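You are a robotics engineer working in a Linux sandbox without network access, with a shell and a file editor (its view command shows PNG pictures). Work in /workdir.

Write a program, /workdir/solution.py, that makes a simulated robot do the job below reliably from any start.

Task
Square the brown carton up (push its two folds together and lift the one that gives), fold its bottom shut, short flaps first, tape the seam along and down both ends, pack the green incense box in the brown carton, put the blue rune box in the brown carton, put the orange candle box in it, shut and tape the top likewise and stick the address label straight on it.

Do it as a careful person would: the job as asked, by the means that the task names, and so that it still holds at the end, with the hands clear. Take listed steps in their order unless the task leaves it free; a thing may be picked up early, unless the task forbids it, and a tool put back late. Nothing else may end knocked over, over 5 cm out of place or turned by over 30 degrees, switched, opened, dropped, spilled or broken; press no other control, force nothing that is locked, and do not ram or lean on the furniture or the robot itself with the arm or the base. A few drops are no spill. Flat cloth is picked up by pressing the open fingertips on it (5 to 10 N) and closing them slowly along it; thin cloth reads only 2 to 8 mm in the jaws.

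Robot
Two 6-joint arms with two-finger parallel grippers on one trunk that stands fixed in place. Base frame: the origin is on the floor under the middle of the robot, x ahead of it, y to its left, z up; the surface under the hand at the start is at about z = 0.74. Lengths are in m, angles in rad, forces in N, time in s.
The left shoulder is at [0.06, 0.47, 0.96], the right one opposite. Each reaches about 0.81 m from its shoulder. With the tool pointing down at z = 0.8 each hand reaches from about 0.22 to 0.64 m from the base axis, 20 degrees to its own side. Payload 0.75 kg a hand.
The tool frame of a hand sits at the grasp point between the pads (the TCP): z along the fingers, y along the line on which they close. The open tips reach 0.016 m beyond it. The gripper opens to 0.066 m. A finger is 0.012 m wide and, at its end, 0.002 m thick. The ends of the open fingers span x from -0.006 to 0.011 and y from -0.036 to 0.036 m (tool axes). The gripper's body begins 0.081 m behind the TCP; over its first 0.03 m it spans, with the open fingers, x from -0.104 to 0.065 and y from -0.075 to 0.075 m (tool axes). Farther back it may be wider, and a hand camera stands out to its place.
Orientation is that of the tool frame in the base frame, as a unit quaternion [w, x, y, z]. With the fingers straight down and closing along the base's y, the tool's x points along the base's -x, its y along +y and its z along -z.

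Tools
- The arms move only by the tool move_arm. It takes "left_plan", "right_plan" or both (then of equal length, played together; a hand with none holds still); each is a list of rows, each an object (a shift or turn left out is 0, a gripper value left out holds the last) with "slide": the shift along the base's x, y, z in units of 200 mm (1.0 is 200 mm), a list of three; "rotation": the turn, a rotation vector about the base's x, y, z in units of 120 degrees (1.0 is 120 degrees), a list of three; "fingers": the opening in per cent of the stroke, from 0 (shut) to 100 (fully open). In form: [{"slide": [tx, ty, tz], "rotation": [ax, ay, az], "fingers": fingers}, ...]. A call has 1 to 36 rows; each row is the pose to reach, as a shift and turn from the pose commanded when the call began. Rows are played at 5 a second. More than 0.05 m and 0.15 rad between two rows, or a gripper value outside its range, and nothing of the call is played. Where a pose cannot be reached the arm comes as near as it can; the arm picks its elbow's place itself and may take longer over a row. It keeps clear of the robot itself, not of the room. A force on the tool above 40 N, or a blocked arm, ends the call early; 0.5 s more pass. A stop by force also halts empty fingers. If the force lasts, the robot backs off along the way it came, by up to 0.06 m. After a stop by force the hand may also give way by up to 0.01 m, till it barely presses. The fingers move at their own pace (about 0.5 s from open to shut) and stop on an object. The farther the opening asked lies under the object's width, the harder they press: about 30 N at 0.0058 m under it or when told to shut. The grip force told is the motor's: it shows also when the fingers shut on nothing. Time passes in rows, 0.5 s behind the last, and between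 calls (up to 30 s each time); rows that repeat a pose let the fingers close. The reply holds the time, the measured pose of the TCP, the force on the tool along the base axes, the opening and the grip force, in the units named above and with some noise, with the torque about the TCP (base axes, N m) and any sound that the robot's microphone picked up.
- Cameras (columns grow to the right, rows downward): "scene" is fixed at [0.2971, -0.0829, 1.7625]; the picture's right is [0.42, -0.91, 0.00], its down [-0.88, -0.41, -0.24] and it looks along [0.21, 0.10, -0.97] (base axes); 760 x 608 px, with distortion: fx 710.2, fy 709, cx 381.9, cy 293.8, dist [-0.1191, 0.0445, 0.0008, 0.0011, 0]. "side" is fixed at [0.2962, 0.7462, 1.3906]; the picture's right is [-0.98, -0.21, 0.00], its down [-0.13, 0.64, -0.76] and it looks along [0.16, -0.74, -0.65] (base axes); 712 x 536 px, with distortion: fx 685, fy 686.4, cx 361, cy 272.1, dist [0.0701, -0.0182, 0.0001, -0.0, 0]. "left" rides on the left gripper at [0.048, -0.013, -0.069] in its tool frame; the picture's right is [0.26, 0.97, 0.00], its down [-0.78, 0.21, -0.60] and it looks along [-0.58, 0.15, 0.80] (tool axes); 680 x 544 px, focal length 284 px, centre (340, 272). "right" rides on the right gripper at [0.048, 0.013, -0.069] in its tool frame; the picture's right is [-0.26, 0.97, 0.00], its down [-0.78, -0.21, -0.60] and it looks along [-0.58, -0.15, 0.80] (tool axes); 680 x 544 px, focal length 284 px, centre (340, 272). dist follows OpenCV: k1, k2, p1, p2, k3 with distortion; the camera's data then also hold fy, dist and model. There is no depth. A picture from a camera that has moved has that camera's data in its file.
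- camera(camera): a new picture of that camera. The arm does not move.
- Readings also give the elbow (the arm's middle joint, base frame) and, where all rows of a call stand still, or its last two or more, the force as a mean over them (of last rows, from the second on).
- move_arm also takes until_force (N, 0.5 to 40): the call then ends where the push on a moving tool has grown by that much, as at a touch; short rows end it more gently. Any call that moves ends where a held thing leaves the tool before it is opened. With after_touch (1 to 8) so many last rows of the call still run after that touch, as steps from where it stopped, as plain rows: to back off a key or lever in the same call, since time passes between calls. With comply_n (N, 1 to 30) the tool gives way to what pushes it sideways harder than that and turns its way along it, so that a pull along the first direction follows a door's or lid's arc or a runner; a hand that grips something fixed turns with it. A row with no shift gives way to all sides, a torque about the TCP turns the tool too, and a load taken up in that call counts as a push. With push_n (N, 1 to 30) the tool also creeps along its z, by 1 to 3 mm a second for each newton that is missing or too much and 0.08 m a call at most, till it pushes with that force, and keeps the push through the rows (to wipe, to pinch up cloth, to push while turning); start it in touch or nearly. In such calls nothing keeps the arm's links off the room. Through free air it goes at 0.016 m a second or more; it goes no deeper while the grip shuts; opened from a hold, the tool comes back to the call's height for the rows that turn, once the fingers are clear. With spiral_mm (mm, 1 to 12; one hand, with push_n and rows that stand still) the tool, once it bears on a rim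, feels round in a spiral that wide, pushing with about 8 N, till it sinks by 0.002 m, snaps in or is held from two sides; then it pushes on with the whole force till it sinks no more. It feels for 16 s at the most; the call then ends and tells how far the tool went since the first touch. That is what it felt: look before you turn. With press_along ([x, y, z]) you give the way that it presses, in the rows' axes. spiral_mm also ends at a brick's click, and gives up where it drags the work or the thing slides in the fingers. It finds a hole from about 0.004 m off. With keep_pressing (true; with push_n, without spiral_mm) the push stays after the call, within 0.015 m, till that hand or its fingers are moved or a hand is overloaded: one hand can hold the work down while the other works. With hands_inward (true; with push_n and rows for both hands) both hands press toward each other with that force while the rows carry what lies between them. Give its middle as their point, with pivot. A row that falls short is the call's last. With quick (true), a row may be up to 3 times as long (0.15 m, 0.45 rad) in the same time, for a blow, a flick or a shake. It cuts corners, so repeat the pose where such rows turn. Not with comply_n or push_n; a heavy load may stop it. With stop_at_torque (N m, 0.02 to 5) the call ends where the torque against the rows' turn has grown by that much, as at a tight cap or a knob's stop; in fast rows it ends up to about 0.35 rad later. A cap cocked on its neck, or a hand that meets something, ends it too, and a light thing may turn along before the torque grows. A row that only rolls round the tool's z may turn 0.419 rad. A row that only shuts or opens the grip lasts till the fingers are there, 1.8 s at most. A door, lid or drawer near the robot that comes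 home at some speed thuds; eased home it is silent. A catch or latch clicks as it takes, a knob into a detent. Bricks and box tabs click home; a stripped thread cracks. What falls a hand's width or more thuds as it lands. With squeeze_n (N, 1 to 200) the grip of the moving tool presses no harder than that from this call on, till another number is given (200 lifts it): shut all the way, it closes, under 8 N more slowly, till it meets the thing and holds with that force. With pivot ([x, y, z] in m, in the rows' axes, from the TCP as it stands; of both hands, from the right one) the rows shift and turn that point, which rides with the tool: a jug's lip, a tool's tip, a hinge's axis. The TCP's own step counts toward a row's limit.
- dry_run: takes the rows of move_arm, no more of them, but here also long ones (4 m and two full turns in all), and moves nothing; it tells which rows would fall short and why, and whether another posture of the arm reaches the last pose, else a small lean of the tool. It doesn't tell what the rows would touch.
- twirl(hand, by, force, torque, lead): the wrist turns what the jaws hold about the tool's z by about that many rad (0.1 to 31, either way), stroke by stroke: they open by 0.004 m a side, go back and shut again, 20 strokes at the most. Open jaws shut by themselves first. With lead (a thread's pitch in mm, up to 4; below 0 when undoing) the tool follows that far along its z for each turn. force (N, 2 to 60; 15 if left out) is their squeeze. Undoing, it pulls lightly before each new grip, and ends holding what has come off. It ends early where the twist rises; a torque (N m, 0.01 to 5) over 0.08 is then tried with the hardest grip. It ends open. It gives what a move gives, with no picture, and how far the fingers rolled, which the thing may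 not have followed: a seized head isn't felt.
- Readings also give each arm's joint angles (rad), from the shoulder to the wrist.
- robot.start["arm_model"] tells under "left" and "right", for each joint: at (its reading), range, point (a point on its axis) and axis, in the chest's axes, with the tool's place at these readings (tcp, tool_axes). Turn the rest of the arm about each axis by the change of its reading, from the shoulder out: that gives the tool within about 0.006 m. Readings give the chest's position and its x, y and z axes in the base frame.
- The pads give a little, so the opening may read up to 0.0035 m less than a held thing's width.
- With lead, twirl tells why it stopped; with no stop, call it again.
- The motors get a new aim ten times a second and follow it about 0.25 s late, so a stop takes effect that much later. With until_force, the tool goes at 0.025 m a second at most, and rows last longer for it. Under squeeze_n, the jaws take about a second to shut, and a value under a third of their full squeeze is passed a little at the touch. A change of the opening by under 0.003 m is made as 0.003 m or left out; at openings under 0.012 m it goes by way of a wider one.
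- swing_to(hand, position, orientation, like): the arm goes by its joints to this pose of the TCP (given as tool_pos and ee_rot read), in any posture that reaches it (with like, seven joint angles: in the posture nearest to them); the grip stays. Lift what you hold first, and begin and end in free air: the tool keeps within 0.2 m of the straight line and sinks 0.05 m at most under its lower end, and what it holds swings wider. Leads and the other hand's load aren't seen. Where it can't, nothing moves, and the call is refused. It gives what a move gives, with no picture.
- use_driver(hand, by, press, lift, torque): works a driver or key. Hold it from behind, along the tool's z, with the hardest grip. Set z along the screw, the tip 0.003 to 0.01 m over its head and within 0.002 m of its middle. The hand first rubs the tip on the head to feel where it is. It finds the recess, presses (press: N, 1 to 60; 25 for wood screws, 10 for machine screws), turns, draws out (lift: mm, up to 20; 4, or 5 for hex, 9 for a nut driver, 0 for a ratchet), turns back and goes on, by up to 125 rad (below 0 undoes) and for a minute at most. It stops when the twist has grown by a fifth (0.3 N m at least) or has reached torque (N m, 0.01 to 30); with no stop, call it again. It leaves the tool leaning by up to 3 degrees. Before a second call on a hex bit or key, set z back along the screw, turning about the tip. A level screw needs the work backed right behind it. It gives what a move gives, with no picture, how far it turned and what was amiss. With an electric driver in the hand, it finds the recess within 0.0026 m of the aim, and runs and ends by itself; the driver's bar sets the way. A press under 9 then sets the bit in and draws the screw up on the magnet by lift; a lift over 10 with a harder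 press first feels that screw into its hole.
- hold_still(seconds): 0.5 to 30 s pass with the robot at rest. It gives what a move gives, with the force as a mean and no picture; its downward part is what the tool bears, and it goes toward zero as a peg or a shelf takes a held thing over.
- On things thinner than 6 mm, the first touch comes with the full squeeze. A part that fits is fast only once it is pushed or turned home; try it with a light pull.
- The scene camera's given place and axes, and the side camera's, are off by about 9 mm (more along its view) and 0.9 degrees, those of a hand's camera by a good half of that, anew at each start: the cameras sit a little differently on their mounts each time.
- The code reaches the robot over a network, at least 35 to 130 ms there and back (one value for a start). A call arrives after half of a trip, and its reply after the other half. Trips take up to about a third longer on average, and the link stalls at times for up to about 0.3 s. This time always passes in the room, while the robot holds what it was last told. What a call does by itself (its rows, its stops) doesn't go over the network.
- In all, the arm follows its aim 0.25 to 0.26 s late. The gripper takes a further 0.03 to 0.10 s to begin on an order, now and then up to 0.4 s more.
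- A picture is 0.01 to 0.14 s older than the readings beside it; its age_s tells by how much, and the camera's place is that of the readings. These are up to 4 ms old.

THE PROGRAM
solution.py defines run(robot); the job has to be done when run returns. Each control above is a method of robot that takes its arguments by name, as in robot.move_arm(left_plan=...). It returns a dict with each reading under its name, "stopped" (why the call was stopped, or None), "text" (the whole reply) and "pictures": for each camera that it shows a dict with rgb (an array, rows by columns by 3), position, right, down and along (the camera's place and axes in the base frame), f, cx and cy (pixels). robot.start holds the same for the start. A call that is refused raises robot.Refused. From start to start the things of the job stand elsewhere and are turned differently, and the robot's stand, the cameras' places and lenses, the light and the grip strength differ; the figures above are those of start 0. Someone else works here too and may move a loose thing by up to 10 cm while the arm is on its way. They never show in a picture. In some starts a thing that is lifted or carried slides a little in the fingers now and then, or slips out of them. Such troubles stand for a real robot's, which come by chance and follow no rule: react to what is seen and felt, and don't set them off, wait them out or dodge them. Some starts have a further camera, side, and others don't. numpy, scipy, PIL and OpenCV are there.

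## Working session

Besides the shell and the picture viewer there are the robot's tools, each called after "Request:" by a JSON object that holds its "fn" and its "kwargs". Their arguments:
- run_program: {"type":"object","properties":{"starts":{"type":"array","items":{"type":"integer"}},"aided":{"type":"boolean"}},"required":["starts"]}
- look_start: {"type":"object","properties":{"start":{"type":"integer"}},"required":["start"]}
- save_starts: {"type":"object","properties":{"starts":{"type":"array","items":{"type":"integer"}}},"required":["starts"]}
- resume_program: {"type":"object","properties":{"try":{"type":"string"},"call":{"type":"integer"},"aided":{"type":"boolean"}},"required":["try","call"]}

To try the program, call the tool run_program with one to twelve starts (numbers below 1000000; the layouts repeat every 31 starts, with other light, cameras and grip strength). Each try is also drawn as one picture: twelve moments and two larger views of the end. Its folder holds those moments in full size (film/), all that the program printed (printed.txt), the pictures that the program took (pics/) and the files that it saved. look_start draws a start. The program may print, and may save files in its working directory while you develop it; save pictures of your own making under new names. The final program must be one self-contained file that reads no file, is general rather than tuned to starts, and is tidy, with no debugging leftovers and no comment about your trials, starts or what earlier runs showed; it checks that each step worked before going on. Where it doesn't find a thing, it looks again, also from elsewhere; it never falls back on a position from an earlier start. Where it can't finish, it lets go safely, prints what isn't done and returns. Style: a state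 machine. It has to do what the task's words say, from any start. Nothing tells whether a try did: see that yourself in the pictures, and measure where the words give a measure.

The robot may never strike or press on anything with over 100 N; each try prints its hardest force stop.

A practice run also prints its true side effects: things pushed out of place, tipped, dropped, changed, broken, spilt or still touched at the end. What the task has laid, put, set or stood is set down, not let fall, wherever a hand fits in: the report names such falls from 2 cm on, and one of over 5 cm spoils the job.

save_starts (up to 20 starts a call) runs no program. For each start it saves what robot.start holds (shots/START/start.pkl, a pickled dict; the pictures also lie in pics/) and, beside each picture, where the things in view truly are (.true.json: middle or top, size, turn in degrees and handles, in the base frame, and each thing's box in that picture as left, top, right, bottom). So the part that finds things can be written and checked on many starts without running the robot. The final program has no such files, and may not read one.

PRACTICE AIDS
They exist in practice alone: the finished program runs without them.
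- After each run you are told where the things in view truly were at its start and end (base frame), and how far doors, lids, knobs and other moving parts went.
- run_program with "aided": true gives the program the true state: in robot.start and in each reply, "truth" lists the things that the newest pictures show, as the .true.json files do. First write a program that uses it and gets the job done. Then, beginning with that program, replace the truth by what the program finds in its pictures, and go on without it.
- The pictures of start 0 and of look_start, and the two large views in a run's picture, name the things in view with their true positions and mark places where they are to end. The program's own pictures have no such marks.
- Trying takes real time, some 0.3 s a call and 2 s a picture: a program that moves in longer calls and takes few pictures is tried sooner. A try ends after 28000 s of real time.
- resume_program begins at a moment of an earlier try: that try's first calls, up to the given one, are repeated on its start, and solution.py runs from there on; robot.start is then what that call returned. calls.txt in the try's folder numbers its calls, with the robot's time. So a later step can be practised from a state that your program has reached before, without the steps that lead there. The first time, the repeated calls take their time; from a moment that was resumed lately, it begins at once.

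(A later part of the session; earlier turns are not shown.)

```bash
cd /workdir; cat p/h_tape.py
```

```text
# ------------------------------------------------------------------ taping

ON_WALL, ON_TOP, TAIL = HALF_LENGTH + ROLLER, BOARD - 0.0005 + ROLLER, -0.045      # places of the roller's middle
TAPE_SHOWS = 0.18                                       # by so much tape is stronger in colour than card
SLIPPING = (0.008, 0.003, 0.008, 0.025, 0.07, 0.025)    # spreads of a thing's pose between the fingers
LEANS = (-15, -8, -22)                                  # of the fingers on the gun's handle


def gun_grip(lean):
    """The tool in the gun's frame: only the pads are on the handle, as near to the roll as leaves that free to turn."""
    return touch(Pose(), vec(-0.177 + 0.0008 * lean, 0.032, -0.0135), aim(0, lean, 180)).pose


def taping(top, grasp, steep, low, push=5.0):
    """The gun hand's steps, in stages: up the right end, along the seam, down the left end, and the cut.

    A hard push across the gun would turn it in the fingers, so on the ends it lies as flat as the arm allows.
    """
    def at(x, z, slope=92, ahead=0.0, down=0.0):
        gun = top @ Pose((x, 0, z), Rx(rad(-90)) @ Rz(rad(180 - slope)))
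        return Step(gun @ grasp.inv(), top.R @ vec(ahead, 0, -down), grasp.p)

    def up(z, force=0.0, off=0.0):
        return at(-ON_WALL - off, z, steep, force)

    def down(z, force=0.0, off=0.0):
        return at(ON_WALL + off, z, low, -force)

    return {"poise": [at(-ON_WALL - 0.025, 0.03)], "lower": [up(0, 0, 0.022), up(TAIL, 0, 0.015)],
            "touch": [up(TAIL), up(TAIL, 2)], "stick": [up(TAIL, push)],
            "climb": [up(TAIL + 0.008, push + 1.5), up(-0.005, push + 1.5)], "crest": [up(0, push + 1.5)],
            "rise": [up(0, 1.5), at(-ON_WALL, 0, 92, 1.5)],
            "land": [at(-ON_WALL - 0.001, 0.003), at(-ON_WALL, 0.018), at(-0.118, 0.025), at(-0.109, 0.025),
                     at(-0.108, ON_TOP), at(-0.108, ON_TOP, 92, 0.5, 8)],
            "begin": [at(-0.098, ON_TOP, 92, 0, 10), at(-0.01, ON_TOP, 92, 0, 10), at(-0.01, ON_TOP), at(-0.01, ON_TOP + 0.008)],
            "go on": [at(-0.015, ON_TOP), at(-0.015, ON_TOP, 90, 0, 10), at(0.054, ON_TOP, 65, 0, 9), at(0.112, ON_TOP, 48, 0, 8),
                      at(0.121, ON_TOP, 45, 0, 3), at(0.135, ON_TOP, 20 + low / 2), down(-0.002, 0, 0.014)],
            "meet": [down(-0.002), down(-0.002, 2)], "descend": [down(-0.002, 6), down(TAIL / 2, 7)], "end": [down(TAIL, 7.5)],
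            "cut": [at(ON_WALL, TAIL, 66, -3), at(ON_WALL + 0.04, TAIL, 66), at(ON_WALL + 0.045, 0.07, 68)]}


def holding_shut(top, lean):
    """The other hand's steps: its open fingers press both long flaps down, one on either side of the seam."""
    def at(x, z, force=0.0):
        return touch(top, vec(x, 0, z), aim(180, lean), REAR_CORNER, -Z * force)

    return [at(0.05, 0.075), at(0.05, 0.05), at(0.05, 0.003, 18), at(0.06, 0.04), at(0.1, 0.05)]


def bracing(top, x, heading, lean):
    """Then it steadies the carton from the far flap, beside the tape."""
    def at(z, force=0.0):
        return touch(top, vec(x, -0.058, z), aim(heading, lean), REAR_CORNER, -Z * force)

    return [at(0.035), at(0.003), at(0.003, 22), at(0.003), at(0.04)]


class TapeWork(CartonWork):
    """Fetching the tape gun, taping the seam with it and putting it back."""

    def __init__(self, robot):
        super().__init__(robot)
        self.gun_home = None            # where the gun belongs while it is in use

    def regrasp(self, arm, views, pivots=(0,)):
        """Learn from pictures how the thing in a hand lies, pivoted between the pads by about one of these angles."""
        held, pin = Thing(arm.thing.name, arm.thing.parts, arm.grasp), Pose(X * 0.003)

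        def score(pivot):
            held.put(arm.pose @ pin @ Pose(R=Ry(rad(pivot))) @ pin.inv(), SLIPPING)
            return showing(held, views, self.things)

        score(max(pivots, key=score))
        fit([held], views, self.things, (12, 8, 4, 2))
        seen = agreement(held, views, self.things) > SURE * 0.7
        if seen:
            arm.carry(arm.thing, arm.pose.inv() @ held.pose)
        return seen

    def take(self, arm, thing, grasp, least):
        """Close a hand on a thing that it has been put around."""
        self.grip([arm], 0)
        if arm.width < least:
            raise Trouble(f"the {arm.hand} hand has missed the {thing.name}")
        arm.carry(thing, grasp)
        arm.origin = arm.aim
        self.things = [other for other in self.things if other is not thing]

    def release(self, arm, opening):
        arm.carry(None)
        self.grip([arm], opening)

    # -------------------------------------------------------------- the gun

    def carry_gun(self, goal):
        """Take the gun to a posture so that its weight twists it least between the pads.

        If need be, the wrist turns over on the way while it is nearly straight and the forearm nearly level.
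        """
        arm = self.right
        start, detours = arm.goal, [[]]
        for lift, pitch, share in around((0.3, 0, 0.6, -0.3), (0, 0.15, 0.3, -0.15), (0.5, 0, 1)):
            level = (start[0] + (goal[0] - start[0]) * share, lift, math.pi / 2 - lift - pitch)
            detours.append([vec(*level, q[3], math.copysign(0.25, q[4]), q[5]) for q in (start, goal)])

        def cost(vias):
            ends = [start, *vias, goal]
            R = arm.fk(np.vstack([np.linspace(a, b, 12) for a, b in zip(ends, ends[1:])])).R
            twist = np.abs((np.cross(R @ arm.load[1], Z) * R[..., 1]).sum(-1)).max() * self.gun.weight
            return max(twist, 0.15) + 0.004 * np.abs(np.diff(ends, axis=0)).sum()

        self.travel(arm, goal, detours=sorted(detours, key=cost))

    def tipping(self, home, lying, hanging, twist, towards, swivel, tilt):
        """Steps from over the lying gun to the lifted one, given the grip for either. It is first stood up on its toe.

        Where the wrist cannot turn far enough, the gun lies a little twisted about the grip.
        """
        home = home @ flat_pose(*lying.p[:2], rad(twist)) @ Pose(-lying.p * (1, 1, 0))
        corners, side = np.vstack([part.corners() for part in self.gun.parts]), Rz(rad(towards)) @ X
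        toe, steps = corners[np.argmax(corners @ (side - Z))], []
        for t in np.linspace(0, 1, 7):
            gun = Pose(toe, Rz(rad(swivel) * t ** 1.5) @ rv(np.cross(Z, side) * rad(tilt) * t)) @ Pose(-toe)
            gun = gun.moved(Z * (corners[:, 2].min() - (gun @ corners)[:, 2].min()))
            steps.append(Step(home @ gun @ lying.toward(hanging, t)))
        return ([steps[0].moved(home.R @ vec(-0.005, 0, 0.055))] + steps
                + [steps[-1].moved(Z * 0.03), steps[-1].moved(Z * 0.08)])

    def gun_way(self, home, grips):
        """The best way to take the gun from a pose, or lay it there, with one of these pairs of grips."""
        arm, gun = self.right, self.gun
        solids, touchable = self.surroundings(gun, *self.trays), [self.table] + solids_of(self.trays)
        held = gun.balls(grips[0][1].inv())

        def room(postures):
            return np.minimum(clearance(arm.cover(postures, 0.04), solids, touchable),
                              clearance(arm.cover(postures, 0.02, held), solids) + 0.005)

        options = around(range(len(grips)), (0, 8, -8, 15, -15), (0, 25, -25, 50, -50, 65, -65), range(-120, 121, 30),
                         (79, 70))
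        way = best_way(arm, lambda k, *rest: self.tipping(home, *grips[k], *rest), options, room,
                       strays((0, 0, 0, 0, 79), (0.04, 0.006, 0.001, 0.0008, 0.012)))
        if way is None:
            raise NoWay("the tape gun is out of reach")
        return way

    def fetching(self):
        """The best way to take the gun from where it lies, and the grip that it gives."""
        grips = [(gun_grip(lean),) * 2 for lean in LEANS]
        way = self.gun_way(self.gun.pose, grips)
        return way, grips[way.option[0]][0]

    def take_gun(self):
        arm, gun = self.right, self.gun
        self.spot(gun)
        way, grip = self.fetching()
        self.approach({arm: way}, 0.04)
        self.confirm(gun, arm)
        steps = self.tipping(gun.pose, grip, grip, *way.option[1:])
        self.follow({arm: [steps[1].toward(steps[0], 0.25)]}, 0.015)
        self.settle(arm)
        self.follow({arm: [steps[1].moved(-Z * 0.001)]}, 0.004)
        self.take(arm, gun, grip.inv(), 0.012)
        self.gun_home = self.gun_home or gun.pose
        arm.load = (Z * 4, arm.grasp @ vec(-0.175, 0.04, 0))
        self.follow({arm: steps[2:-2]}, 0.012)
        arm.carry(gun, arm.grasp)
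        self.follow({arm: steps[-2:]}, 0.012)

    def put_gun_back(self):
        """Stand the gun on its toe and lay it down; if need be, it pivots between the pads as it goes down."""
        arm, gun = self.right, self.gun
        grip = arm.grasp.inv()
        way = self.gun_way(self.gun_home, [(grip, grip)] + [(Pose(grip.p, gun_grip(lean).R), grip) for lean in LEANS])
        self.carry_gun(way.postures[-1])
        self.follow({arm: [way.steps[-2], way.steps[-3].moved(Z * 0.012)]}, 0.02)
        self.settle(arm)
        self.follow({arm: way.steps[-3:-2]}, 0.004)
        arm.load = (Z * 4, arm.grasp @ vec(-0.175, 0.04, 0))
        self.follow({arm: way.steps[-4:0:-1]}, 0.012)
        gun.put(self.gun_home @ gun.rest.inv())
        self.release(arm, 0.04)
        self.follow({arm: way.steps[:1]})
        self.things.append(gun)
        self.rest(arm)
        if self.track(gun, self.visit(arm, gun.centre) + [self.picture(self.scene)]) < SURE:
            self.spot(gun)
        astray = norm(gun.centre - self.gun_home @ gun.pose.inv() @ gun.centre)
        if astray > 0.04 or gun.pose.gap(self.gun_home)[1] > rad(26):
            raise Trouble("the tape gun has not come to lie in its place")
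        self.gun_home = None

    # -------------------------------------------------------------- the seam

    def taping_ways(self, grasp):
        """Ways for the gun hand, and for the other one holding and bracing."""
        left, right, carton = self.left, self.right, self.carton
        if abs(wrap(carton.ground.yaw - rad(132))) > rad(25):
            raise NoWay("the carton is turned the wrong way for taping")
        held, solids = self.gun.balls(grasp), self.obstacles(carton, self.gun)
        tape = best_way(right, lambda *slopes: sum(taping(carton.top, grasp, *slopes).values(), []),
                        around((160, 152, 144, 135), (5, 12, 20, 26, 32, 40)),
                        lambda postures: clearance(right.cover(postures, 0.02, held), solids), strays((160, 5), (0.005, 0.007)))
        if tape is None:
            raise NoWay("the seam is out of the gun's reach")
        along = (carton.top.inv() @ right.fk(tape.postures[::3]).p)[:, 0]
        first, second = [swept(right.cover(tape.postures[::3][part], 0.02, held)) for part in (along < 0, along > -0.06)]
        hold = self.plan(left, lambda lean: holding_shut(carton.top, lean), around((45, 55, 35, 25)), strays(45, [0.003]),
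                         moving=[carton], opening=STROKE, other=first, least=-0.005)
        brace = self.plan(left, lambda *option: bracing(carton.top, *option),
                          around((-0.03, 0.02, 0.06), (135, 120, 150), (58, 50, 66)),
                          strays((-0.03, 135, 58), (0.5, 0.002, 0.004)), moving=[carton], other=second, least=-0.005)
        return {"tape": tape, "hold": hold, "brace": brace}

    def taping_place(self):
        def place(ahead, aside, turn):
            return flat_pose(max(0.455, self.edge + 0.08) + ahead, aside, rad(124 + turn))

        return self.place_for(partial(self.taping_ways, self.fetching()[1].inv()),
                              around((0, 0.02, -0.02), (-0.07, -0.09, -0.05, -0.025, 0, 0.03), (0, 8, 16)), place,
                              strays((0, -0.07, 0), (3, 2, 0.006)))

    def poise_gun(self):
        """Hang the gun beside the seam's end. It pivots between the pads as it is carried, so look how it hangs."""
        left, right = self.left, self.right
        for pivots in (np.r_[-60:40:3], np.r_[-6:7:3], (0,)):
            self.carry_gun(self.taping_ways(right.grasp)["tape"].postures[0])
            self.settle(right)
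            before, roll = right.grasp, right.pose @ right.grasp @ self.gun.parts[1].pose.p
            views = self.glance(left, roll, 0.27, deg(self.carton.ground.yaw) - 205, 55) + [self.picture(self.scene)]
            if not self.regrasp(right, views, pivots):
                raise Trouble("the tape gun is not to be made out in the hand")
            if before.gap(right.grasp)[0] < 0.008:
                break

    def tape(self):
        """Lay one strip. It has taken if it rips off the roll down to its end and does not snap before the cut."""
        left, right, carton = self.left, self.right, self.carton
        self.poise_gun()
        tape, hold, brace = self.taping_ways(right.grasp).values()
        holds = self.come_to(carton, {left: hold}, STROKE)[left]
        braces, top, push = brace.anew(), carton.top, 5.0

        def stage(name, shift=np.zeros(3), pace=0.008):
            """Tells how far from its aim the roller then is, along the carton's axes."""
            self.follow({right: taping(top @ Pose(shift), right.grasp, *tape.option, push)[name]}, pace)
            return np.clip((right.pose @ right.grasp.p - right.aim @ right.grasp.p) @ top.R, -0.012, 0.012)

        self.follow({left: holds[1:3]}, 0.006)
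        carton.expect(**{name: (90, 0) for name in carton.FLAPS})
        stage("poise")
        stage("lower", pace=0.015)
        self.settle(right)
        self.listen()
        wall = touched = X * stage("touch")
        for push in (5.0, 5.5, 6.0, 6.5):
            given = X * stage("stick", wall)
            if "rip" in self.listen():
                break
            wall = wall + given
        off = stage("climb", wall, 0.012)
        given = wall[0] + off[0] - touched[0]
        stage("crest", wall + Z * (0.8 * given - off[2]))
        wall = wall / 2
        wall = wall + X * stage("rise", wall)
        level = Z * stage("land", wall)
        stage("begin", level)
        self.follow({left: holds[3:]})
        self.travel(left, brace.postures[0], 0)
        self.follow({left: braces[1:3]}, 0.008)
        stage("go on", level)
        self.settle(right)
        wall = X * stage("meet")
        stage("descend", wall)
        sounds = self.listen()
        stage("end", wall)
        last = self.listen()
        stage("cut", wall)
        self.follow({left: braces[3:]}, 0.01)
        return "snap" not in sounds + last and "rip" in last

    def tape_shows(self, views):
        """For points along the seam: how much stronger than the card's their colour is (nan where they are not seen)."""
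        points = self.carton.top @ np.array([[(x, y, BOARD) for y in (-0.007, 0.007, -0.062, 0.062)] for x in np.r_[-0.1:0.1:17j]])
        votes = []
        for view in views:
            seen, strength = view.shows(points), View.sample(view.strength, view.project(points))
            card = np.median(strength[:, 2:][seen[:, 2:]]) if seen[:, 2:].any() else np.nan
            votes.append(np.where(seen[:, :2].all(1), strength[:, :2].min(1) - card, np.nan))
        return np.fmax.reduce(votes)

    def seam_is_taped(self):
        """Look whether tape covers the whole seam, and how the long flaps stand."""
        carton, views = self.carton, self.look_round()
        share = self.locate(views, **{name: (90, 0) for name in carton.FLAPS})
        strength = self.tape_shows(views)
        if share < SURE or (strength > TAPE_SHOWS).mean() < 0.3:
            if self.locate(views, near=(60, 20), far=(60, 20)) < SURE:
                raise Trouble("the carton is not as expected")
            return False
        return not (strength < TAPE_SHOWS).any()
```

```bash
cd /workdir; cat p/i_pack.py; cat ck.py core.py ed.py sl.sh mosaic.py
```

```text
# ------------------------------------------------------------------ packing and labelling

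FLOOR = -HEIGHT + 0.0045        # of the carton's inside, from its top
BERTHS = {"green incense box": (0, 0.048), "blue rune box": (-0.042, -0.02), "orange candle box": (0.048, -0.02)}
PINCH = 0.013 - LABEL_LENGTH / 2                        # where along the label it is taken
HANGING = (0.005, 0.005, 0.005, 0.03, 0.1, 0.12)        # spreads of its pose in the fingers


def box_grip(box, lean, roll, along, tilt=0):
    """The tool in a box's frame, holding it across its width. Tilted sideways, it rights the box as it closes."""
    return touch(Pose(), vec(along, 0, box.half[2] - 0.017), Rx(rad(tilt)) @ aim(0, lean, roll)).pose


def label_grip(frame, grip, x, z, out=0.0):
    """The fingertips, one over the other, with the label's end at a place in a frame, or so far out from there.

    By the grip's pitch they bend that end up; with a swivel they come from one side and take it by the corner.
    """
    pitch, swivel, roll = grip
    corner = vec(np.interp(abs(swivel), (25, 90), (0, -0.005)), np.interp(swivel, (-45, 45), (0.025, -0.025)), 0)
    return touch(frame, vec(x, 0, z) + corner - Rz(rad(swivel)) @ X * out, Ry(rad(pitch)) @ aim(swivel, 90, roll))


def peeling(frame, bank, *grip):
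    """The steps that take the label from its place. Where the reach is short, the hand is raised by a bank angle."""
    steps = [label_grip(frame, grip, *place) for place in (
        (PINCH, 0.02, 0.036), (PINCH, 0, 0.026), (PINCH, 0), (-0.046, 0.03), (-0.05, 0.06), (-0.06, 0.1), (-0.08, 0.15))]
    tilt = rv(frame.R @ X * -math.copysign(rad(bank), grip[1]))
    return [touch(Pose(), step.pose @ TIP, tilt @ step.pose.R) for step in steps]


def sticking(frame, *grip):
    """The steps that lay the hanging label on a frame, far end first, and let go of it."""
    arc = [(LABEL_LENGTH / 2 - math.sqrt(0.01 - z * z), z) for z in (0.05, 0.03, 0.014)]
    places = [(-0.02, 0.11), (-0.02, 0.068)] + arc + [(PINCH, 0.017, 0.033), (PINCH, 0.06, 0.07)]
    return [label_grip(frame, grip, *place) for place in places]


def dabbing(frame, x, heading, lean):
    return [touch(frame, vec(x, 0, z), aim(heading, lean), REAR_CORNER, -Z * force)
            for z, force in ((0.03, 0), (0, 0), (0, 6), (0, 6), (0, 0), (0.012, 0))]


class PackWork(TapeWork):
    """Putting the boxes into the carton and the label onto it."""

    def __init__(self, robot):
        super().__init__(robot)
        self.label_hold = None          # the grip with which the label was taken
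        self.label_laid = False         # on the carton, but not yet inspected

    def stowing(self, arm, box, grasp):
        """The best way to set a box, held so, down at its berth in the carton; None if there is none."""
        (x, y), top = BERTHS[box.name], self.carton.top

        def make(tilt, pitch, turn, shift, sideways):
            R = Rx(rad(tilt)) @ Ry(rad(pitch)) @ Rz(rad(turn))
            down = Step(top @ Pose((x + shift, y + sideways, FLOOR + np.abs(R[2]) @ box.half + 0.002), R) @ grasp.inv())
            above = down.moved(Z * 0.075 - top.R @ Y * y * 0.3)
            return [above.moved(Z * 0.06), above, down.moved(Z * 0.02), down]

        solids, opening = self.obstacles(box), 2 * box.half[1] + 0.008
        options = around((0, 8, 16, 24, -8, -16), (0, 7, -7), (0, 180), (0, 0.01, -0.01), (0, -0.006 * np.sign(y)))
        return best_way(arm, make, options, lambda q: clearance(arm.cover(q, opening), solids),
                        strays(0, (0.002, 0.008, 0, 2, 4)), least=-0.002, enough=0.007)

    def picking(self, arm, box, opening):
        """The best way to take a box so that it can then be put into the carton."""
        grips = around((10, 20, 0, 30, 40), (0, 180), (0, -box.half[0] * 0.35))
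        stowings = {grip: self.stowing(arm, box, box_grip(box, *grip).inv()) for grip in grips}

        def make(turn, tilt, *grip):
            step = Step(box.pose @ Pose(R=Rz(rad(turn))) @ box_grip(box, *grip, tilt))
            return [step.backed(0.04), step, step.moved(Z * 0.03).backed(0.02), step.moved(Z * 0.05).backed(0.06)]

        def cost(turn, tilt, *grip):
            return 0.2 - stowings[grip].merit + 0.001 * grip[0] + abs(grip[2]) + 0.006 * abs(tilt)

        turns = (0, 180) if box.half[0] > box.half[1] else (0, 90, 180, 270)
        options = [(*way, *grip) for way in around(turns, (0, 9, -9, 16, -16, 21, -21)) for grip in grips if stowings[grip]]
        return self.plan(arm, make, options, cost, enough=0.008, opening=opening, moving=[box], touching=self.trays)

    def pick(self, box):
        self.spot(box)
        arm, opening = self.arm_for(box), min(STROKE, 2 * box.half[1] + 0.02)
        way = self.picking(arm, box, opening)
        steps = self.come_to(box, {arm: way}, opening)[arm]
        self.follow({arm: [steps[1].backed(0.025)]}, 0.012)
        self.settle(arm)
        self.follow({arm: steps[1:2]}, 0.007)
        self.take(arm, box, box_grip(box, *way.option[2:]).inv(), 2 * box.half[1] - 0.008)
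        self.follow({arm: steps[2:]}, 0.012)

    def stow(self, arm):
        box, carton = arm.thing, self.carton
        way = self.stowing(arm, box, arm.grasp)
        if way is None:
            raise NoWay(f"there is no way into the carton for the {box.name}")
        steps = self.come_to(carton, {arm: way}, None)[arm]
        self.follow({arm: steps[1:2]}, 0.015)
        self.settle(arm)
        self.follow({arm: steps[2:]}, 0.008)
        placed = arm.aim @ arm.grasp
        self.release(arm, 2 * box.half[1] + 0.008)
        box.put(flat_pose(*placed.p[:2], placed.yaw))
        self.count_in(box)
        self.follow({arm: steps[2::-1]}, 0.015)
        views = self.watch(**{name: (carton.flap(name), 6) for name in carton.FLAPS})
        del carton.contents[box]
        if self.track(box, views) < SURE * 0.7:
            self.retrieve(box)
        else:
            self.count_in(box)

    def count_in(self, box):
        pose = self.carton.top.inv() @ box.pose
        self.carton.contents[box] = flat_pose(*pose.p[:2], pose.yaw, FLOOR + box.half[2])

    def retrieve(self, box):
        """Find a box that has left the fingers, on whichever face. Seen nowhere, it lies where it was let go of."""
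        self.rest()
        view, left_at, finds = self.picture(self.scene), (box.faces[0], box.ground), []
        for size in box.faces:
            box.lay(size)
            finds.append((self.search(box, [view], (0.5, 0), 0.7), size, box.ground))
        share, *found = max(finds, key=lambda find: find[0])
        size, ground = found if share > SURE else left_at
        box.lay(size)
        box.put(ground)
        if (np.abs(self.carton.top.inv() @ box.centre)[:2] < (HALF_LENGTH, HALF_WIDTH)).all():
            self.count_in(box)
        elif share > SURE:
            self.seat(box)
            self.things.append(box)

    def put_down(self, arm):
        """Return a box or the label to where it was taken from."""
        steps = [Step(arm.origin.moved(Z * 0.05)), Step(arm.origin)]
        self.travel(arm, self.plan(arm, lambda: steps, [()], least=-1).postures[0])
        self.follow({arm: steps}, 0.008)
        self.release(arm, min(STROKE, arm.width + 0.02))
        self.withdraw(arm)

    # -------------------------------------------------------------- the label

    def label_frame(self, turn, side):
        """A place for the label on the carton: along the seam, on one of the flaps."""
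        return self.carton.top @ flat_pose(0, 0.028 * side, rad(turn), BOARD)

    def laying(self, *grip):
        """The best ways to lay the label on the carton with this grip, and to press it on with the other hand."""
        left, solids, touchable = self.left, self.surroundings(self.carton), [self.table] + self.carton.solids()
        lay = best_way(left, lambda *place: sticking(self.label_frame(*place), *grip), around((180, 0), (1, -1)),
                       lambda postures: clearance(left.cover(postures, 0.012), solids, touchable), least=0, enough=0.006)
        if lay is None:
            raise NoWay("the carton is out of the label's reach")
        press = self.plan(self.right, partial(dabbing, self.label_frame(*lay.option), 0.04),
                          around(range(0, 360, 30), (45, 35, 55)), strays((180, 45), (0.0004, 0.003)),
                          touching=[self.carton], other=swept(left.cover(lay.postures[-7:], 0.012)))
        return {"lay": lay, "press": press}

    def peelings(self):
        """For each grip that can take the label from the feeder, the best way; the best of these first."""
        room, ways = self.room(self.left, 0.026, [self.feeder], [self.carton]), []
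        for grip in around((30, 22), (0, 25, -25, 50, -50, 70, -70, 90, -90, 100, -100), (90, -90)):
            ways.append(best_way(self.left, lambda *option: peeling(self.feeder.pose, *option),
                                 [(bank, *grip) for bank in (0, 10, 20) if abs(grip[1]) > 60 or not bank], room,
                                 strays((0, 30, 0, 0), (0.008, 0.005, 0.0015, 0)), enough=0.006))
        return sorted(filter(None, ways), key=lambda way: -way.merit)

    def labelling(self, peelings):
        """The first of these ways to take the label with which it can then be laid on the carton."""
        room = self.room(self.left, 0.026, [self.feeder])
        for peel in peelings:
            if room(peel.postures).min() > 0.002 and merit(self.laying, *peel.option[1:]) > 0.3:
                return {"peel": peel, **self.laying(*peel.option[1:])}
        raise NoWay("the label cannot be brought to the carton")

    def labelling_place(self):
        def place(ahead, aside, turn):
            return flat_pose(self.station().p[0] + ahead, aside, rad(turn))

        plan = partial(self.labelling, self.peelings())
        return None if merit(plan) > 0 else self.place_for(
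            plan, around((0, 0.04), (0, -0.04, -0.08), (90, 120, 60, 150, 165, 45)), place, strays((0, 0, 120), (2, 1, 0.002)))

    def label_on_feeder(self, views):
        return agreement(self.feeder, views, self.things, [0]) > SURE

    def peel(self):
        left, feeder = self.left, self.feeder
        if not self.label_on_feeder(self.spot(feeder)):
            raise Trouble("there is no label on the feeder")
        way = self.labelling(self.peelings())["peel"]
        steps = self.come_to(feeder, {left: way}, 0.026)[left]
        self.follow({left: steps[1:2]}, 0.01)
        self.settle(left)
        self.follow({left: steps[2:3]}, 0.006)
        self.label_hold = grip = way.option[1:]
        hanging = Pose(X * PINCH, Ry(rad(grip[0] + 13))) @ Pose(-X * PINCH)
        self.take(left, self.label, label_grip(Pose(), grip, PINCH, 0).pose.inv() @ hanging, -1)
        self.follow({left: steps[3:]}, 0.006)

    def stick(self):
        left, right, label = self.left, self.right, self.label
        lay, press = self.laying(*self.label_hold).values()
        self.approach({left: lay}, None)
        self.confirm(self.carton)
        views, held = [self.picture(self.scene)], left.pose @ left.grasp
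        label.put(held)
        seen = self.track(label, views, HANGING, (8, 5, 3, 2)) > SURE
        if not seen and self.label_on_feeder(views):
            self.release(left, 0.02)
            raise Trouble("the label has stayed on the feeder")
        frame = self.label_frame(*lay.option)
        steps = sticking(frame @ Pose(R=Rz(wrap(held.yaw - label.pose.yaw) * seen)), *self.label_hold)
        self.follow({left: steps[:-2]}, 0.005)
        left.carry(None)
        label.put(frame)
        self.label_laid = True
        self.approach({right: press}, 0)
        self.follow({right: dabbing(frame, 0.04, *press.option)[1:4]}, 0.008)
        self.grip([left], 0.012)
        self.follow({left: steps[-2:]}, 0.006)
        self.rest(left)
        dabs = [step for x in (0.01, -0.02, -0.048) for step in dabbing(frame, x, *press.option)[1:]]
        self.follow({right: dabbing(frame, 0.04, *press.option)[4:] + dabs}, 0.008)
        self.withdraw(right)

    def label_is_on(self):
        """Look whether the label lies on the carton's top, and straight."""
        label, views = self.label, self.look_round()
        self.locate(views)
        return (self.track(label, views, ROUGHLY, (20, 12, 6, 3, 2)) > SURE
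                and abs(wrap(label.pose.yaw - self.carton.ground.yaw, math.pi)) < rad(8))
"""load a checkpoint offline"""
exec(open('/workdir/core.py').read())
import io,__main__
def load(run,call):
    f=glob.glob(f'/workdir/runs/{run}*/ck_{call:04d}_*.pkl')[0]
    j=Job(Still(shot(6)))
    class U(pickle.Unpickler):
        def persistent_load(s,n): return j.robot if n=='robot' else globals()[n]
    n,d,T,S=U(open(f,'rb')).load(); j.__dict__.update(d); j.T=T; return j
def views_of(j,run,calls):
    """the pictures of these calls as views, with j's calibration"""
    d=glob.glob(f'/workdir/runs/{run}*')[0]; start,rec=pickle.load(open(d+'/rec.pkl','rb')); out=[]
    files=[f for f in sorted(glob.glob(d+'/pics/*.png'),key=lambda f:int(f.split('/')[-1].split('_')[0])) if '/000_' not in f]
    base=min(int(os.path.basename(f)[3:7]) for f in glob.glob(d+'/ck_*.pkl')); n=sum(r[0]=='camera' and bool(r[2]) for r in rec); files=files[len(files)-n:]; k=0
    if 'left_tool_pos' in start:
        for a in j.arms: a.take(start)
    for i,(name,cam,r) in enumerate(rec[:max(calls)-base]):
        if 'left_tool_pos' in r:
            for a in j.arms: a.take(r)
        if name=='camera' and r:
            if base+i+1 in calls: v=View({'scene':j.scene,'side':Camera('side'),'left':j.left.camera,'right':j.right.camera}[cam],pic(files[k]),j.arms); v.truth={t['name']:t for t in r.get('truth',[])}; v.file=files[k]; out.append(v)
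            k+=1
    return out
"""offline loader of the program's parts"""
import glob,json,pickle,sys,os,time
for _f in sorted(glob.glob('/workdir/p/[a-y]_*.py')): exec(compile(open(_f).read(),_f,'exec'))
from mosaic import mosaic
np.set_printoptions(precision=4, suppress=True, linewidth=170)
class Still:
    class Refused(Exception): pass
    def __init__(s,start): s.start=start
def shot(n): return pickle.load(open(f'/workdir/shots/{n}/start.pkl','rb'))
def truth(s):
    th={}
    for f in glob.glob(f'/workdir/shots/{s}/pics/*.true.json'):
        for t in json.load(open(f))['things']: th[t['name']]=t
    return th
def draw(view,things,scale=1,reach=2,others=None):
    im=np.clip(view.rgb[...,::-1],0,255); im=(255*(im/255.)**0.8).astype('u1').copy()
    im=cv2.resize(im,None,fx=scale,fy=scale,interpolation=cv2.INTER_CUBIC)
    for t in things:
        o=Outline(view,t,solids_of(others or things,t)).match(reach)
        for p,c,r in zip(o.pixels,o.clarity,o.rim):
            cv2.circle(im,tuple(np.int32((p+0.5)*scale*8-4)),8,((0,255,0) if r else (255,255,0)) if c>0.5 else (0,0,255),-1,shift=3)
    return im
def pic(f):
    d=json.load(open(f[:-4]+'.json')); d['rgb']=cv2.imread(f)[...,::-1].copy()
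    for k in('position','right','down','along','dist'):
        if k in d: d[k]=np.array(d[k],float)
    return d
def replay(d,cls=None,upto=10**9):
    start,rec=pickle.load(open(d+'/rec.pkl','rb'))[:2]; start=dict(start,pictures={c:pic(f'{d}/pics/000_{c}.png') for c in('left','right','scene')})
    b=(cls or Cell)(Still(start)); views=[]; files=[f for f in sorted(glob.glob(d+'/pics/*.png'),key=lambda f:int(f.split('/')[-1].split('_')[0])) if '/000_' not in f]; T={t['name']:t for t in start.get('truth',[])}
    for i,(name,cam,r) in enumerate(rec[:upto]):
        if 'left_tool_pos' in r:
            for a in b.arms: a.take(r)
        if name=='camera':
            views.append(View({'scene':b.scene,'left':b.left.camera,'right':b.right.camera}[cam],pic(files[len(views)]),b.arms)); views[-1].call=i+1; views[-1].truth={t['name']:t for t in r.get('truth',[])}
        for t in r.get('truth',[]): T.setdefault(t['name'],t)
    return b,views,T
def tground(t,turn=0): return flat_pose(t['centre'][0],t['centre'][1],rad(t['yaw']+turn))
DATA=['runs/063_start6']+sorted(glob.glob('runs/064_*'))
def log(*a): pass
def mm(v): return '(' + ','.join('%.0f' % (x * 1e3) for x in v) + ')'
def st(a): return ''
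def sub(f,a,b):
    f='/workdir/p/'+[x for x in __import__('os').listdir('/workdir/p') if x.startswith(f)][0]
    s=open(f).read(); assert s.count(a)==1,(f,a,s.count(a)); open(f,'w').write(s.replace(a,b))
def between(f,a,b,new):
    """replace from the start of a up to the start of b"""
    f='/workdir/p/'+[x for x in __import__('os').listdir('/workdir/p') if x.startswith(f)][0]
    s=open(f).read(); assert s.count(a)==1,(f,a,s.count(a)); i=s.index(a); j=s.index(b,i+1) if b else len(s); open(f,'w').write(s[:i]+new+s[j:])
#!/bin/bash
# sl.sh [n]: the logs of the last n tries
for d in $(ls -d runs/*/ | sort | tail -${1:-1}); do echo "== $d"; cut -c1-${W:-200} $d/log.txt | grep -E "${G:-.}"; grep -v "^Trouble" $d/printed.txt | tail -4 | cut -c1-300; done
import sys,cv2,numpy as np
def mosaic(files,out,cols=3,scale=1.0,labels=None):
    ims=[cv2.imread(f) if isinstance(f,str) else f for f in files]
    ims=[cv2.resize(i,None,fx=scale,fy=scale,interpolation=cv2.INTER_AREA) for i in ims]
    h=max(i.shape[0] for i in ims);w=max(i.shape[1] for i in ims)
    rows=(len(ims)+cols-1)//cols
    M=np.zeros((rows*h,cols*w,3),np.uint8)
    for k,i in enumerate(ims):
        r,c=divmod(k,cols)
        M[r*h:r*h+i.shape[0],c*w:c*w+i.shape[1]]=i
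        t=labels[k] if labels else (files[k][-28:] if isinstance(files[k],str) else str(k))
        cv2.putText(M,t,(c*w+4,r*h+14),0,0.45,(0,255,255),1)
    cv2.imwrite(out,M)
if __name__=='__main__':
    mosaic(sys.argv[4:],sys.argv[1],int(sys.argv[2]),float(sys.argv[3]))
```

```bash
cd /workdir; for n in 93 81 74; do echo "=== $n"; awk '/TAKE_GUN/{p=1} p{print} /INSPECT_TAPE/{p=0}' runs/082_start$n/log.txt | cut -c1-170 | grep -v "lower\|^\[\[" | head -${1:-75}; done | head -150
```

```text
=== 93
188 TAKE_GUN cf0.75 w23.5 M (458,-73,866) h124 85 78 78 48 51 | T d(-0,-5,0) dh-0.2 tilt0 90 87 87 45 50 / 0 -0 -0 1
    L(1,4,-0) car(4,-2,-51)-55 w21.8 read(-146,3,30) off(4,-5,3) 
    touch car(4,-2,-51)-55 w21.8 read(-122,1,-44) off(-0,-6,5) 
    stick car(4,-2,-51)-55 w21.8 read(-122,1,-44) off(-2,-6,3) rip
    climb car(4,-2,-51)-55 w23.8 read(-115,3,-8) off(-18,-4,-18) rip
    crest car(4,-2,-51)-55 w23.8 read(-115,3,6) off(-18,-5,-18) 
    rise car(4,-2,-51)-55 w21.8 read(-121,1,-2) off(-1,-7,0) 
    land car(4,-2,-51)-55 w21.8 read(-106,0,15) off(1,-8,-1) rip
    begin car(4,-2,-51)-55 w21.8 read(-12,1,21) off(3,-5,2) rip, rip
    L(-1,2,0) car(12,-2,-51)-56 w21.8 read(-12,-0,23) off(1,-7,-0) 
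    L(0,-1,-0) car(12,-2,-51)-56 w21.8 read(-11,-1,26) off(3,-6,-1) 
    go on car(12,-2,-51)-56 w21.8 read(141,0,5) off(-3,2,-7) rip, rip, rip, rip, riprip
    meet car(12,-2,-51)-56 w22.3 read(138,3,-4) off(-3,2,-15) rip
    descend car(12,-2,-51)-56 w23.0 read(135,-2,-21) off(-5,-0,-23) rip
    end car(12,-2,-51)-56 w23.3 read(133,-2,-44) off(-4,-3,-27) 
    cut car(12,-2,-51)-56 w23.5 read(181,-1,64) off(27,-4,-17) snap
    L(1,-1,0) car(12,-2,-51)-56 w23.5 read(181,-1,67) off(25,-5,-16) 
204 TAPE rg0.67/13(0,2,-1) rg0.52/13(1,1,-2) cf0.74 FLAWED M (459,-73,866) h124 85 90 90 90 90 | T d(5,-11,0) dh0.5 tilt0 90 90 90 90 90 / 0 -0 0 1
    L(1,2,-0) car(6,-3,-51)-56 w21.8 read(-150,-6,28) off(4,-5,2) 
    touch car(6,-3,-51)-56 w21.8 read(-120,1,-48) off(-0,-5,3) rip
    stick car(6,-3,-51)-56 w21.8 read(-120,0,-47) off(-2,-5,3) 
    climb car(6,-3,-51)-56 w23.8 read(-114,2,-10) off(-19,-4,-18) rip
    crest car(6,-3,-51)-56 w24.0 read(-113,2,6) off(-18,-7,-20) 
    rise car(6,-3,-51)-56 w21.8 read(-119,-2,-2) off(-0,-7,-0) snap
    land car(6,-3,-51)-56 w21.8 read(-101,-3,16) off(3,-8,-2) rip
    begin car(6,-3,-51)-56 w21.8 read(-10,0,21) off(4,-7,-3) rip, rip
    L(-2,0,-1) car(13,-3,-51)-57 w21.8 read(-9,-2,23) off(5,-7,-1) 
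    L(-0,-3,-0) car(13,-3,-51)-57 w21.8 read(-9,-2,26) off(4,-7,-1) 
    go on car(13,-3,-51)-57 w21.8 read(143,1,-0) off(-4,3,-6) rip, rip, rip, rip, rip, riprip
    meet car(13,-3,-51)-57 w23.5 read(134,1,-3) off(-4,4,-28) rip
    descend car(13,-3,-51)-57 w24.7 read(127,-2,-21) off(-2,-1,-44) rip
    end car(13,-3,-51)-57 w25.0 read(125,-3,-43) off(-0,-2,-47) 
    cut car(11,-1,-51)-56 w24.0 read(174,-1,67) off(29,-5,-18) snap
    L(0,-1,-0) car(10,-1,-51)-56 w24.0 read(176,-2,69) off(30,-6,-18) 
253 TAPE rg0.55/13(6,5,-2) cf0.64 FLAWED M (457,-74,866) h124 85 90 90 90 90 | T d(5,-9,0) dh-0.4 tilt0 90 90 90 90 90 / 1 -0 0 1
    L(1,2,0) car(5,-3,-51)-56 w21.8 read(-151,-5,28) off(4,-6,1) 
    touch car(5,-2,-51)-56 w21.8 read(-122,-1,-48) off(-2,-5,2) 
    stick car(5,-2,-51)-56 w21.8 read(-122,0,-48) off(-2,-6,2) rip
    climb car(5,-2,-51)-56 w24.2 read(-113,2,-12) off(-22,-6,-27) 
    crest car(5,-2,-51)-56 w24.5 read(-112,3,8) off(-25,-7,-27) rip
    rise car(4,-2,-51)-56 w21.8 read(-118,-1,-3) off(-1,-8,-1) snap
    land car(4,-2,-51)-56 w21.8 read(-100,-3,19) off(1,-7,-1) rip
    begin car(4,-2,-51)-56 w21.8 read(-10,-0,21) off(2,-7,-1) rip, rip
    L(-1,1,0) car(11,-1,-51)-56 w21.8 read(-9,-0,23) off(1,-6,-4) 
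    L(-0,-4,-0) car(11,-1,-51)-56 w21.8 read(-9,-1,26) off(2,-8,-4) 
    go on car(11,-1,-51)-56 w21.8 read(142,-2,5) off(-5,0,-2) rip, rip, rip, rip, riprip
    meet car(11,-1,-51)-56 w23.5 read(135,2,-1) off(-4,0,-27) rip
    descend car(11,-1,-51)-56 w24.7 read(129,-2,-19) off(-4,-3,-42) rip
    end car(11,-1,-51)-56 w24.7 read(127,-3,-41) off(-4,-4,-44) 
    cut car(11,-2,-51)-56 w24.2 read(177,-0,70) off(30,-4,-22) snap
    L(1,1,-0) car(11,-1,-51)-56 w24.2 read(178,-0,71) off(31,-5,-24) 
287 TAPE rg0.56/12(6,1,-1) cf0.64 FLAWED M (455,-74,866) h124 85 90 90 90 90 | T d(5,-10,0) dh0.2 tilt0 90 90 90 90 90 / 1 -0 1 0
324 PUT_GUN tr0.91 M (455,-74,866) h124 85 90 90 90 90 | T d(5,-10,0) dh0.1 tilt0 90 90 90 90 90 / 1 -0 1 0
340 INSPECT_TAPE ################# M (449,-70,866) h123 85 90 90 90 90 | T d(-0,-6,0) dh-0.4 tilt0 90 90 90 90 90 / 1 -0 1 0
580 TAKE_GUN cf0.77 w23.3 M (455,-75,793) h121 90 78 78 46 47 | T d(-4,-1,1) dh-0.2 tilt0 90 87 86 45 -29 / 90 90 90 90
    L(4,-3,-1) car(-3,-3,-51)-59 w21.8 read(-152,1,35) off(3,-6,2) 
    touch car(-3,-3,-51)-59 w21.8 read(-128,0,-47) off(-1,-5,2) 
    stick car(-3,-3,-51)-59 w22.3 read(-125,1,-44) off(-9,-4,-2) 
    stick car(-3,-3,-51)-59 w23.0 read(-121,1,-44) off(-14,-7,-9) rip
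    climb car(-3,-3,-51)-59 w24.7 read(-109,4,-9) off(-32,-9,-23) 
    crest car(-3,-3,-51)-59 w25.0 read(-108,4,13) off(-34,-8,-23) 
    rise car(-3,-3,-51)-59 w22.1 read(-121,2,-4) off(-7,-9,-0) 
    land car(-3,-3,-51)-59 w21.8 read(-103,-2,18) off(1,-10,-3) 
    begin car(-3,-3,-51)-59 w21.8 read(-10,1,24) off(4,-8,-4) snap
    L(1,1,-1) car(-3,-3,-51)-59 w21.8 read(-10,-0,28) off(2,-9,-4) 
    L(4,-1,-9) car(-3,-3,-51)-59 w21.8 read(-9,-2,31) off(3,-9,-4) 
    go on car(-3,-3,-51)-59 w21.8 read(140,-2,4) off(-5,1,-5) 
    meet car(-3,-3,-51)-59 w22.1 read(125,0,-4) off(-2,2,-12) 
    descend car(-3,-3,-51)-59 w24.7 read(106,-7,-18) off(5,-8,-44) 
    end car(-3,-3,-51)-59 w25.0 read(103,-6,-42) off(6,-8,-47) 
    cut car(-3,-3,-51)-59 w24.0 read(171,1,66) off(26,-8,-25) 
    L(1,-0,-0) car(1,-8,-51)-61 w24.0 read(171,0,68) off(27,-6,-24) 
596 TAPE rg0.69/11(-6,0,-2) rg0.55/11(-4,2,-1) cf0.72 FLAWED M (455,-73,793) h121 90 90 90 90 90 | T d(-7,-5,0) dh2.3 tilt0 90 86 86 46 -40 / 90 90 90 90
    L(5,-2,-1) car(-2,-5,-51)-61 w21.8 read(-154,-5,33) off(2,-6,1) 
    touch car(-2,-5,-51)-61 w21.8 read(-128,1,-48) off(-4,-4,-1) 
=== 81
226 TAKE_GUN TROUBLE #240 stopped in row 5 (right hand): the held thing left the tool; the commanded pose is now the measured one ['follow', 'play', 'check'] cf0.86 w23.8
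240 RECOVER M (456,-74,866) h124 85 78 78 47 51 | T d(-0,-7,0) dh0.1 tilt0 89 87 87 46 51 / 0 -0 0 0
249 TAKE_GUN cf0.81 w23.9 M (456,-74,866) h124 85 78 78 47 51 | T d(-0,-7,0) dh0.1 tilt0 89 87 87 46 51 / 0 -0 0 0
    L(1,-1,1) car(3,-4,-51)-56 w21.8 read(-154,-2,36) off(6,-7,2) 
    touch car(3,-4,-51)-56 w21.8 read(-123,1,-46) off(1,-7,5) 
    stick car(3,-4,-51)-56 w21.8 read(-123,0,-47) off(2,-8,5) rip
    climb car(3,-4,-51)-56 w21.8 read(-123,1,-10) off(-1,-7,3) rip
    crest car(4,-4,-51)-56 w21.8 read(-99,2,10) off(2,-7,7) rip
    rise car(4,-4,-51)-56 w21.8 read(-126,-2,1) off(6,2,1) snap, rip
    land car(4,-4,-51)-56 w21.8 read(-107,-1,12) off(4,2,2) 
    begin car(4,-4,-51)-56 w21.8 read(-13,1,13) off(5,2,2) rip, rip
    L(-1,1,0) car(11,-3,-51)-57 w21.8 read(-12,1,16) off(6,1,1) 
    L(-0,-2,1) car(11,-3,-51)-57 w21.8 read(-10,-0,19) off(8,2,2) 
    go on car(11,-4,-51)-57 w21.8 read(139,1,0) off(3,-0,-4) rip, rip, rip, rip, riprip
    meet car(11,-4,-51)-57 w21.8 read(135,2,-6) off(1,1,-6) rip
    descend car(11,-4,-51)-57 w21.8 read(134,0,-19) off(2,0,-7) rip
    end car(11,-4,-51)-57 w21.8 read(134,-0,-40) off(2,1,-8) rip
    cut car(10,-4,-51)-57 w23.8 read(181,2,64) off(31,-0,-14) snap
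    L(2,-1,-0) car(10,-4,-51)-57 w23.8 read(181,2,66) off(31,-0,-14) 
265 TAPE rg0.69/-5(3,4,-2) rg0.57/-6(2,3,-2) cf0.85 FLAWED M (455,-73,866) h124 85 90 90 90 90 | T d(2,-10,0) dh0.8 tilt0 90 90 90 90 90 / 0 -0 0 1
    L(2,-2,1) car(1,-4,-51)-57 w21.8 read(-153,-2,29) off(5,-4,1) 
    touch car(1,-4,-51)-57 w21.8 read(-125,0,-48) off(-3,-7,3) rip
    stick car(1,-4,-51)-57 w21.8 read(-125,1,-47) off(-2,-7,1) 
    climb car(1,-4,-51)-57 w22.1 read(-123,2,-9) off(-9,-7,-6) rip
    crest car(1,-4,-51)-57 w22.1 read(-123,3,-1) off(-8,-6,-6) 
    rise car(1,-4,-51)-57 w21.8 read(-122,1,-4) off(-2,-8,3) rip
    land car(1,-4,-51)-57 w21.8 read(-114,2,8) off(-2,-6,4) rip
    begin car(1,-4,-51)-57 w22.3 read(-25,-5,21) off(-3,-3,-3) rip, rip
    L(-2,0,1) car(2,-4,-51)-57 w21.8 read(-10,-1,21) off(5,-1,-6) snap
    L(-0,-1,1) car(2,-4,-51)-57 w21.8 read(-10,-2,23) off(3,-4,-5) 
    go on car(2,-4,-51)-57 w21.8 read(139,-2,1) off(-3,-1,1) rip, rip, rip, rip, rip
    meet car(2,-4,-51)-57 w21.8 read(133,1,-7) off(-4,1,-3) rip
    descend car(2,-4,-51)-57 w21.8 read(132,-1,-18) off(-5,1,-5) rip
    end car(2,-4,-51)-57 w21.8 read(132,-0,-39) off(-4,0,-4) rip
    cut car(2,-4,-51)-57 w23.9 read(178,4,65) off(26,-2,-21) snap
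    L(1,-2,-1) car(1,-4,-51)-57 w23.9 read(179,3,67) off(27,-2,-21) 
312 TAPE rg0.58/-2(6,4,-3) rg0.56/-2(5,7,-3) cf0.80 FLAWED M (452,-69,866) h123 85 90 90 90 90 | T d(-2,-3,0) dh-0.1 tilt0 90 90 90 90 90 / 0 -0 -0 1
    L(2,1,1) car(-2,-4,-51)-57 w21.8 read(-150,1,27) off(5,-6,1) 
    touch car(-2,-4,-51)-57 w21.8 read(-128,-2,-48) off(-1,-6,2) rip
    stick car(-2,-4,-51)-57 w21.8 read(-128,-1,-47) off(-2,-9,0) 
    climb car(-2,-4,-51)-57 w22.1 read(-127,1,-11) off(-6,-7,-4) rip
    crest car(-2,-4,-51)-57 w22.1 read(-127,1,2) off(-7,-8,-6) 
    rise car(-2,-4,-51)-57 w22.1 read(-122,-2,-4) off(-6,-7,2) rip
    land car(-2,-5,-51)-57 w21.8 read(-104,-2,15) off(2,-7,0) rip
    begin car(-2,-5,-51)-57 w21.8 read(-10,-2,17) off(4,-6,0) rip, rip
    L(-1,1,-1) car(-1,-4,-51)-57 w21.8 read(-9,-2,20) off(2,-6,2) 
    L(1,-1,2) car(-1,-4,-51)-57 w21.8 read(-8,-3,23) off(2,-7,0) 
    go on car(-1,-4,-51)-57 w21.8 read(142,-0,4) off(2,-4,-1) rip, rip, rip, rip, riprip
    meet car(-1,-4,-51)-57 w21.8 read(125,0,-5) off(1,-4,-4) rip
    descend car(-2,-4,-51)-57 w21.8 read(123,0,-20) off(0,-4,-6) rip
    end car(-2,-4,-51)-57 w21.8 read(123,-2,-41) off(2,-1,-8) rip
    cut car(-2,-4,-51)-57 w23.9 read(172,2,64) off(31,-4,-18) snap
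    L(1,1,-1) car(-2,-4,-51)-57 w23.9 read(172,1,66) off(32,-2,-15) 
357 TAPE rg0.61/-0(-2,3,-2) rg0.57/-0(-0,3,-2) cf0.81 OK M (452,-69,866) h123 85 90 90 90 90 | T d(-4,-1,0) dh0.0 tilt0 90 90 90 90 90 / 0 -0 0 1
404 PUT_GUN tr0.90 M (452,-69,866) h123 85 90 90 90 90 | T d(-4,-1,0) dh0.0 tilt0 90 90 90 90 90 / 0 -0 0 1
424 INSPECT_TAPE ################# M (456,-76,866) h123 85 90 90 90 90 | T d(0,-7,0) dh0.1 tilt0 90 90 90 90 90 / 0 -0 0 1
=== 74
227 TAKE_GUN cf0.89 w21.6 M (455,-72,866) h124 87 78 78 48 54 | T d(-0,-2,-0) dh-0.1 tilt0 89 88 88 47 52 / 0 -0 -0 1
    L(2,-1,0) car(3,-2,-51)-56 w21.6 read(-151,-4,34) off(1,-3,-0) 
    touch car(2,-1,-51)-56 w21.6 read(-124,-1,-48) off(-0,-1,5) rip
    stick car(2,-1,-51)-56 w21.6 read(-124,-1,-48) off(-0,-1,4) 
    climb car(2,-2,-51)-56 w21.6 read(-123,0,-10) off(-3,-3,3) rip
    crest car(3,-2,-51)-56 w21.6 read(-110,1,11) off(-1,-2,4) rip
    rise car(3,-2,-51)-56 w21.6 read(-122,-2,-3) off(-1,-2,0) rip
    land car(3,-2,-51)-56 w21.6 read(-106,-2,14) off(1,-3,-0) rip
    begin car(3,-2,-51)-56 w21.6 read(-11,-1,17) off(2,2,-1) rip, rip
    L(0,1,-1) car(10,-2,-51)-57 w21.6 read(-11,-1,19) off(0,-0,1) 
    L(0,-2,1) car(10,-2,-51)-57 w21.6 read(-10,-3,23) off(2,1,1) 
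    go on car(10,-2,-51)-57 w21.6 read(141,-3,1) off(-2,-1,-1) rip, rip, rip, riprip
    meet car(10,-2,-51)-57 w21.6 read(131,-1,10) off(-2,0,-2) rip
    descend car(10,-2,-51)-57 w22.2 read(109,-11,4) off(0,0,9) 
    end car(10,-2,-51)-57 w23.8 read(107,-11,-17) off(5,-4,30) rip
    cut car(9,-3,-51)-57 w22.0 read(180,1,73) off(7,-20,-11) rip, snap
```

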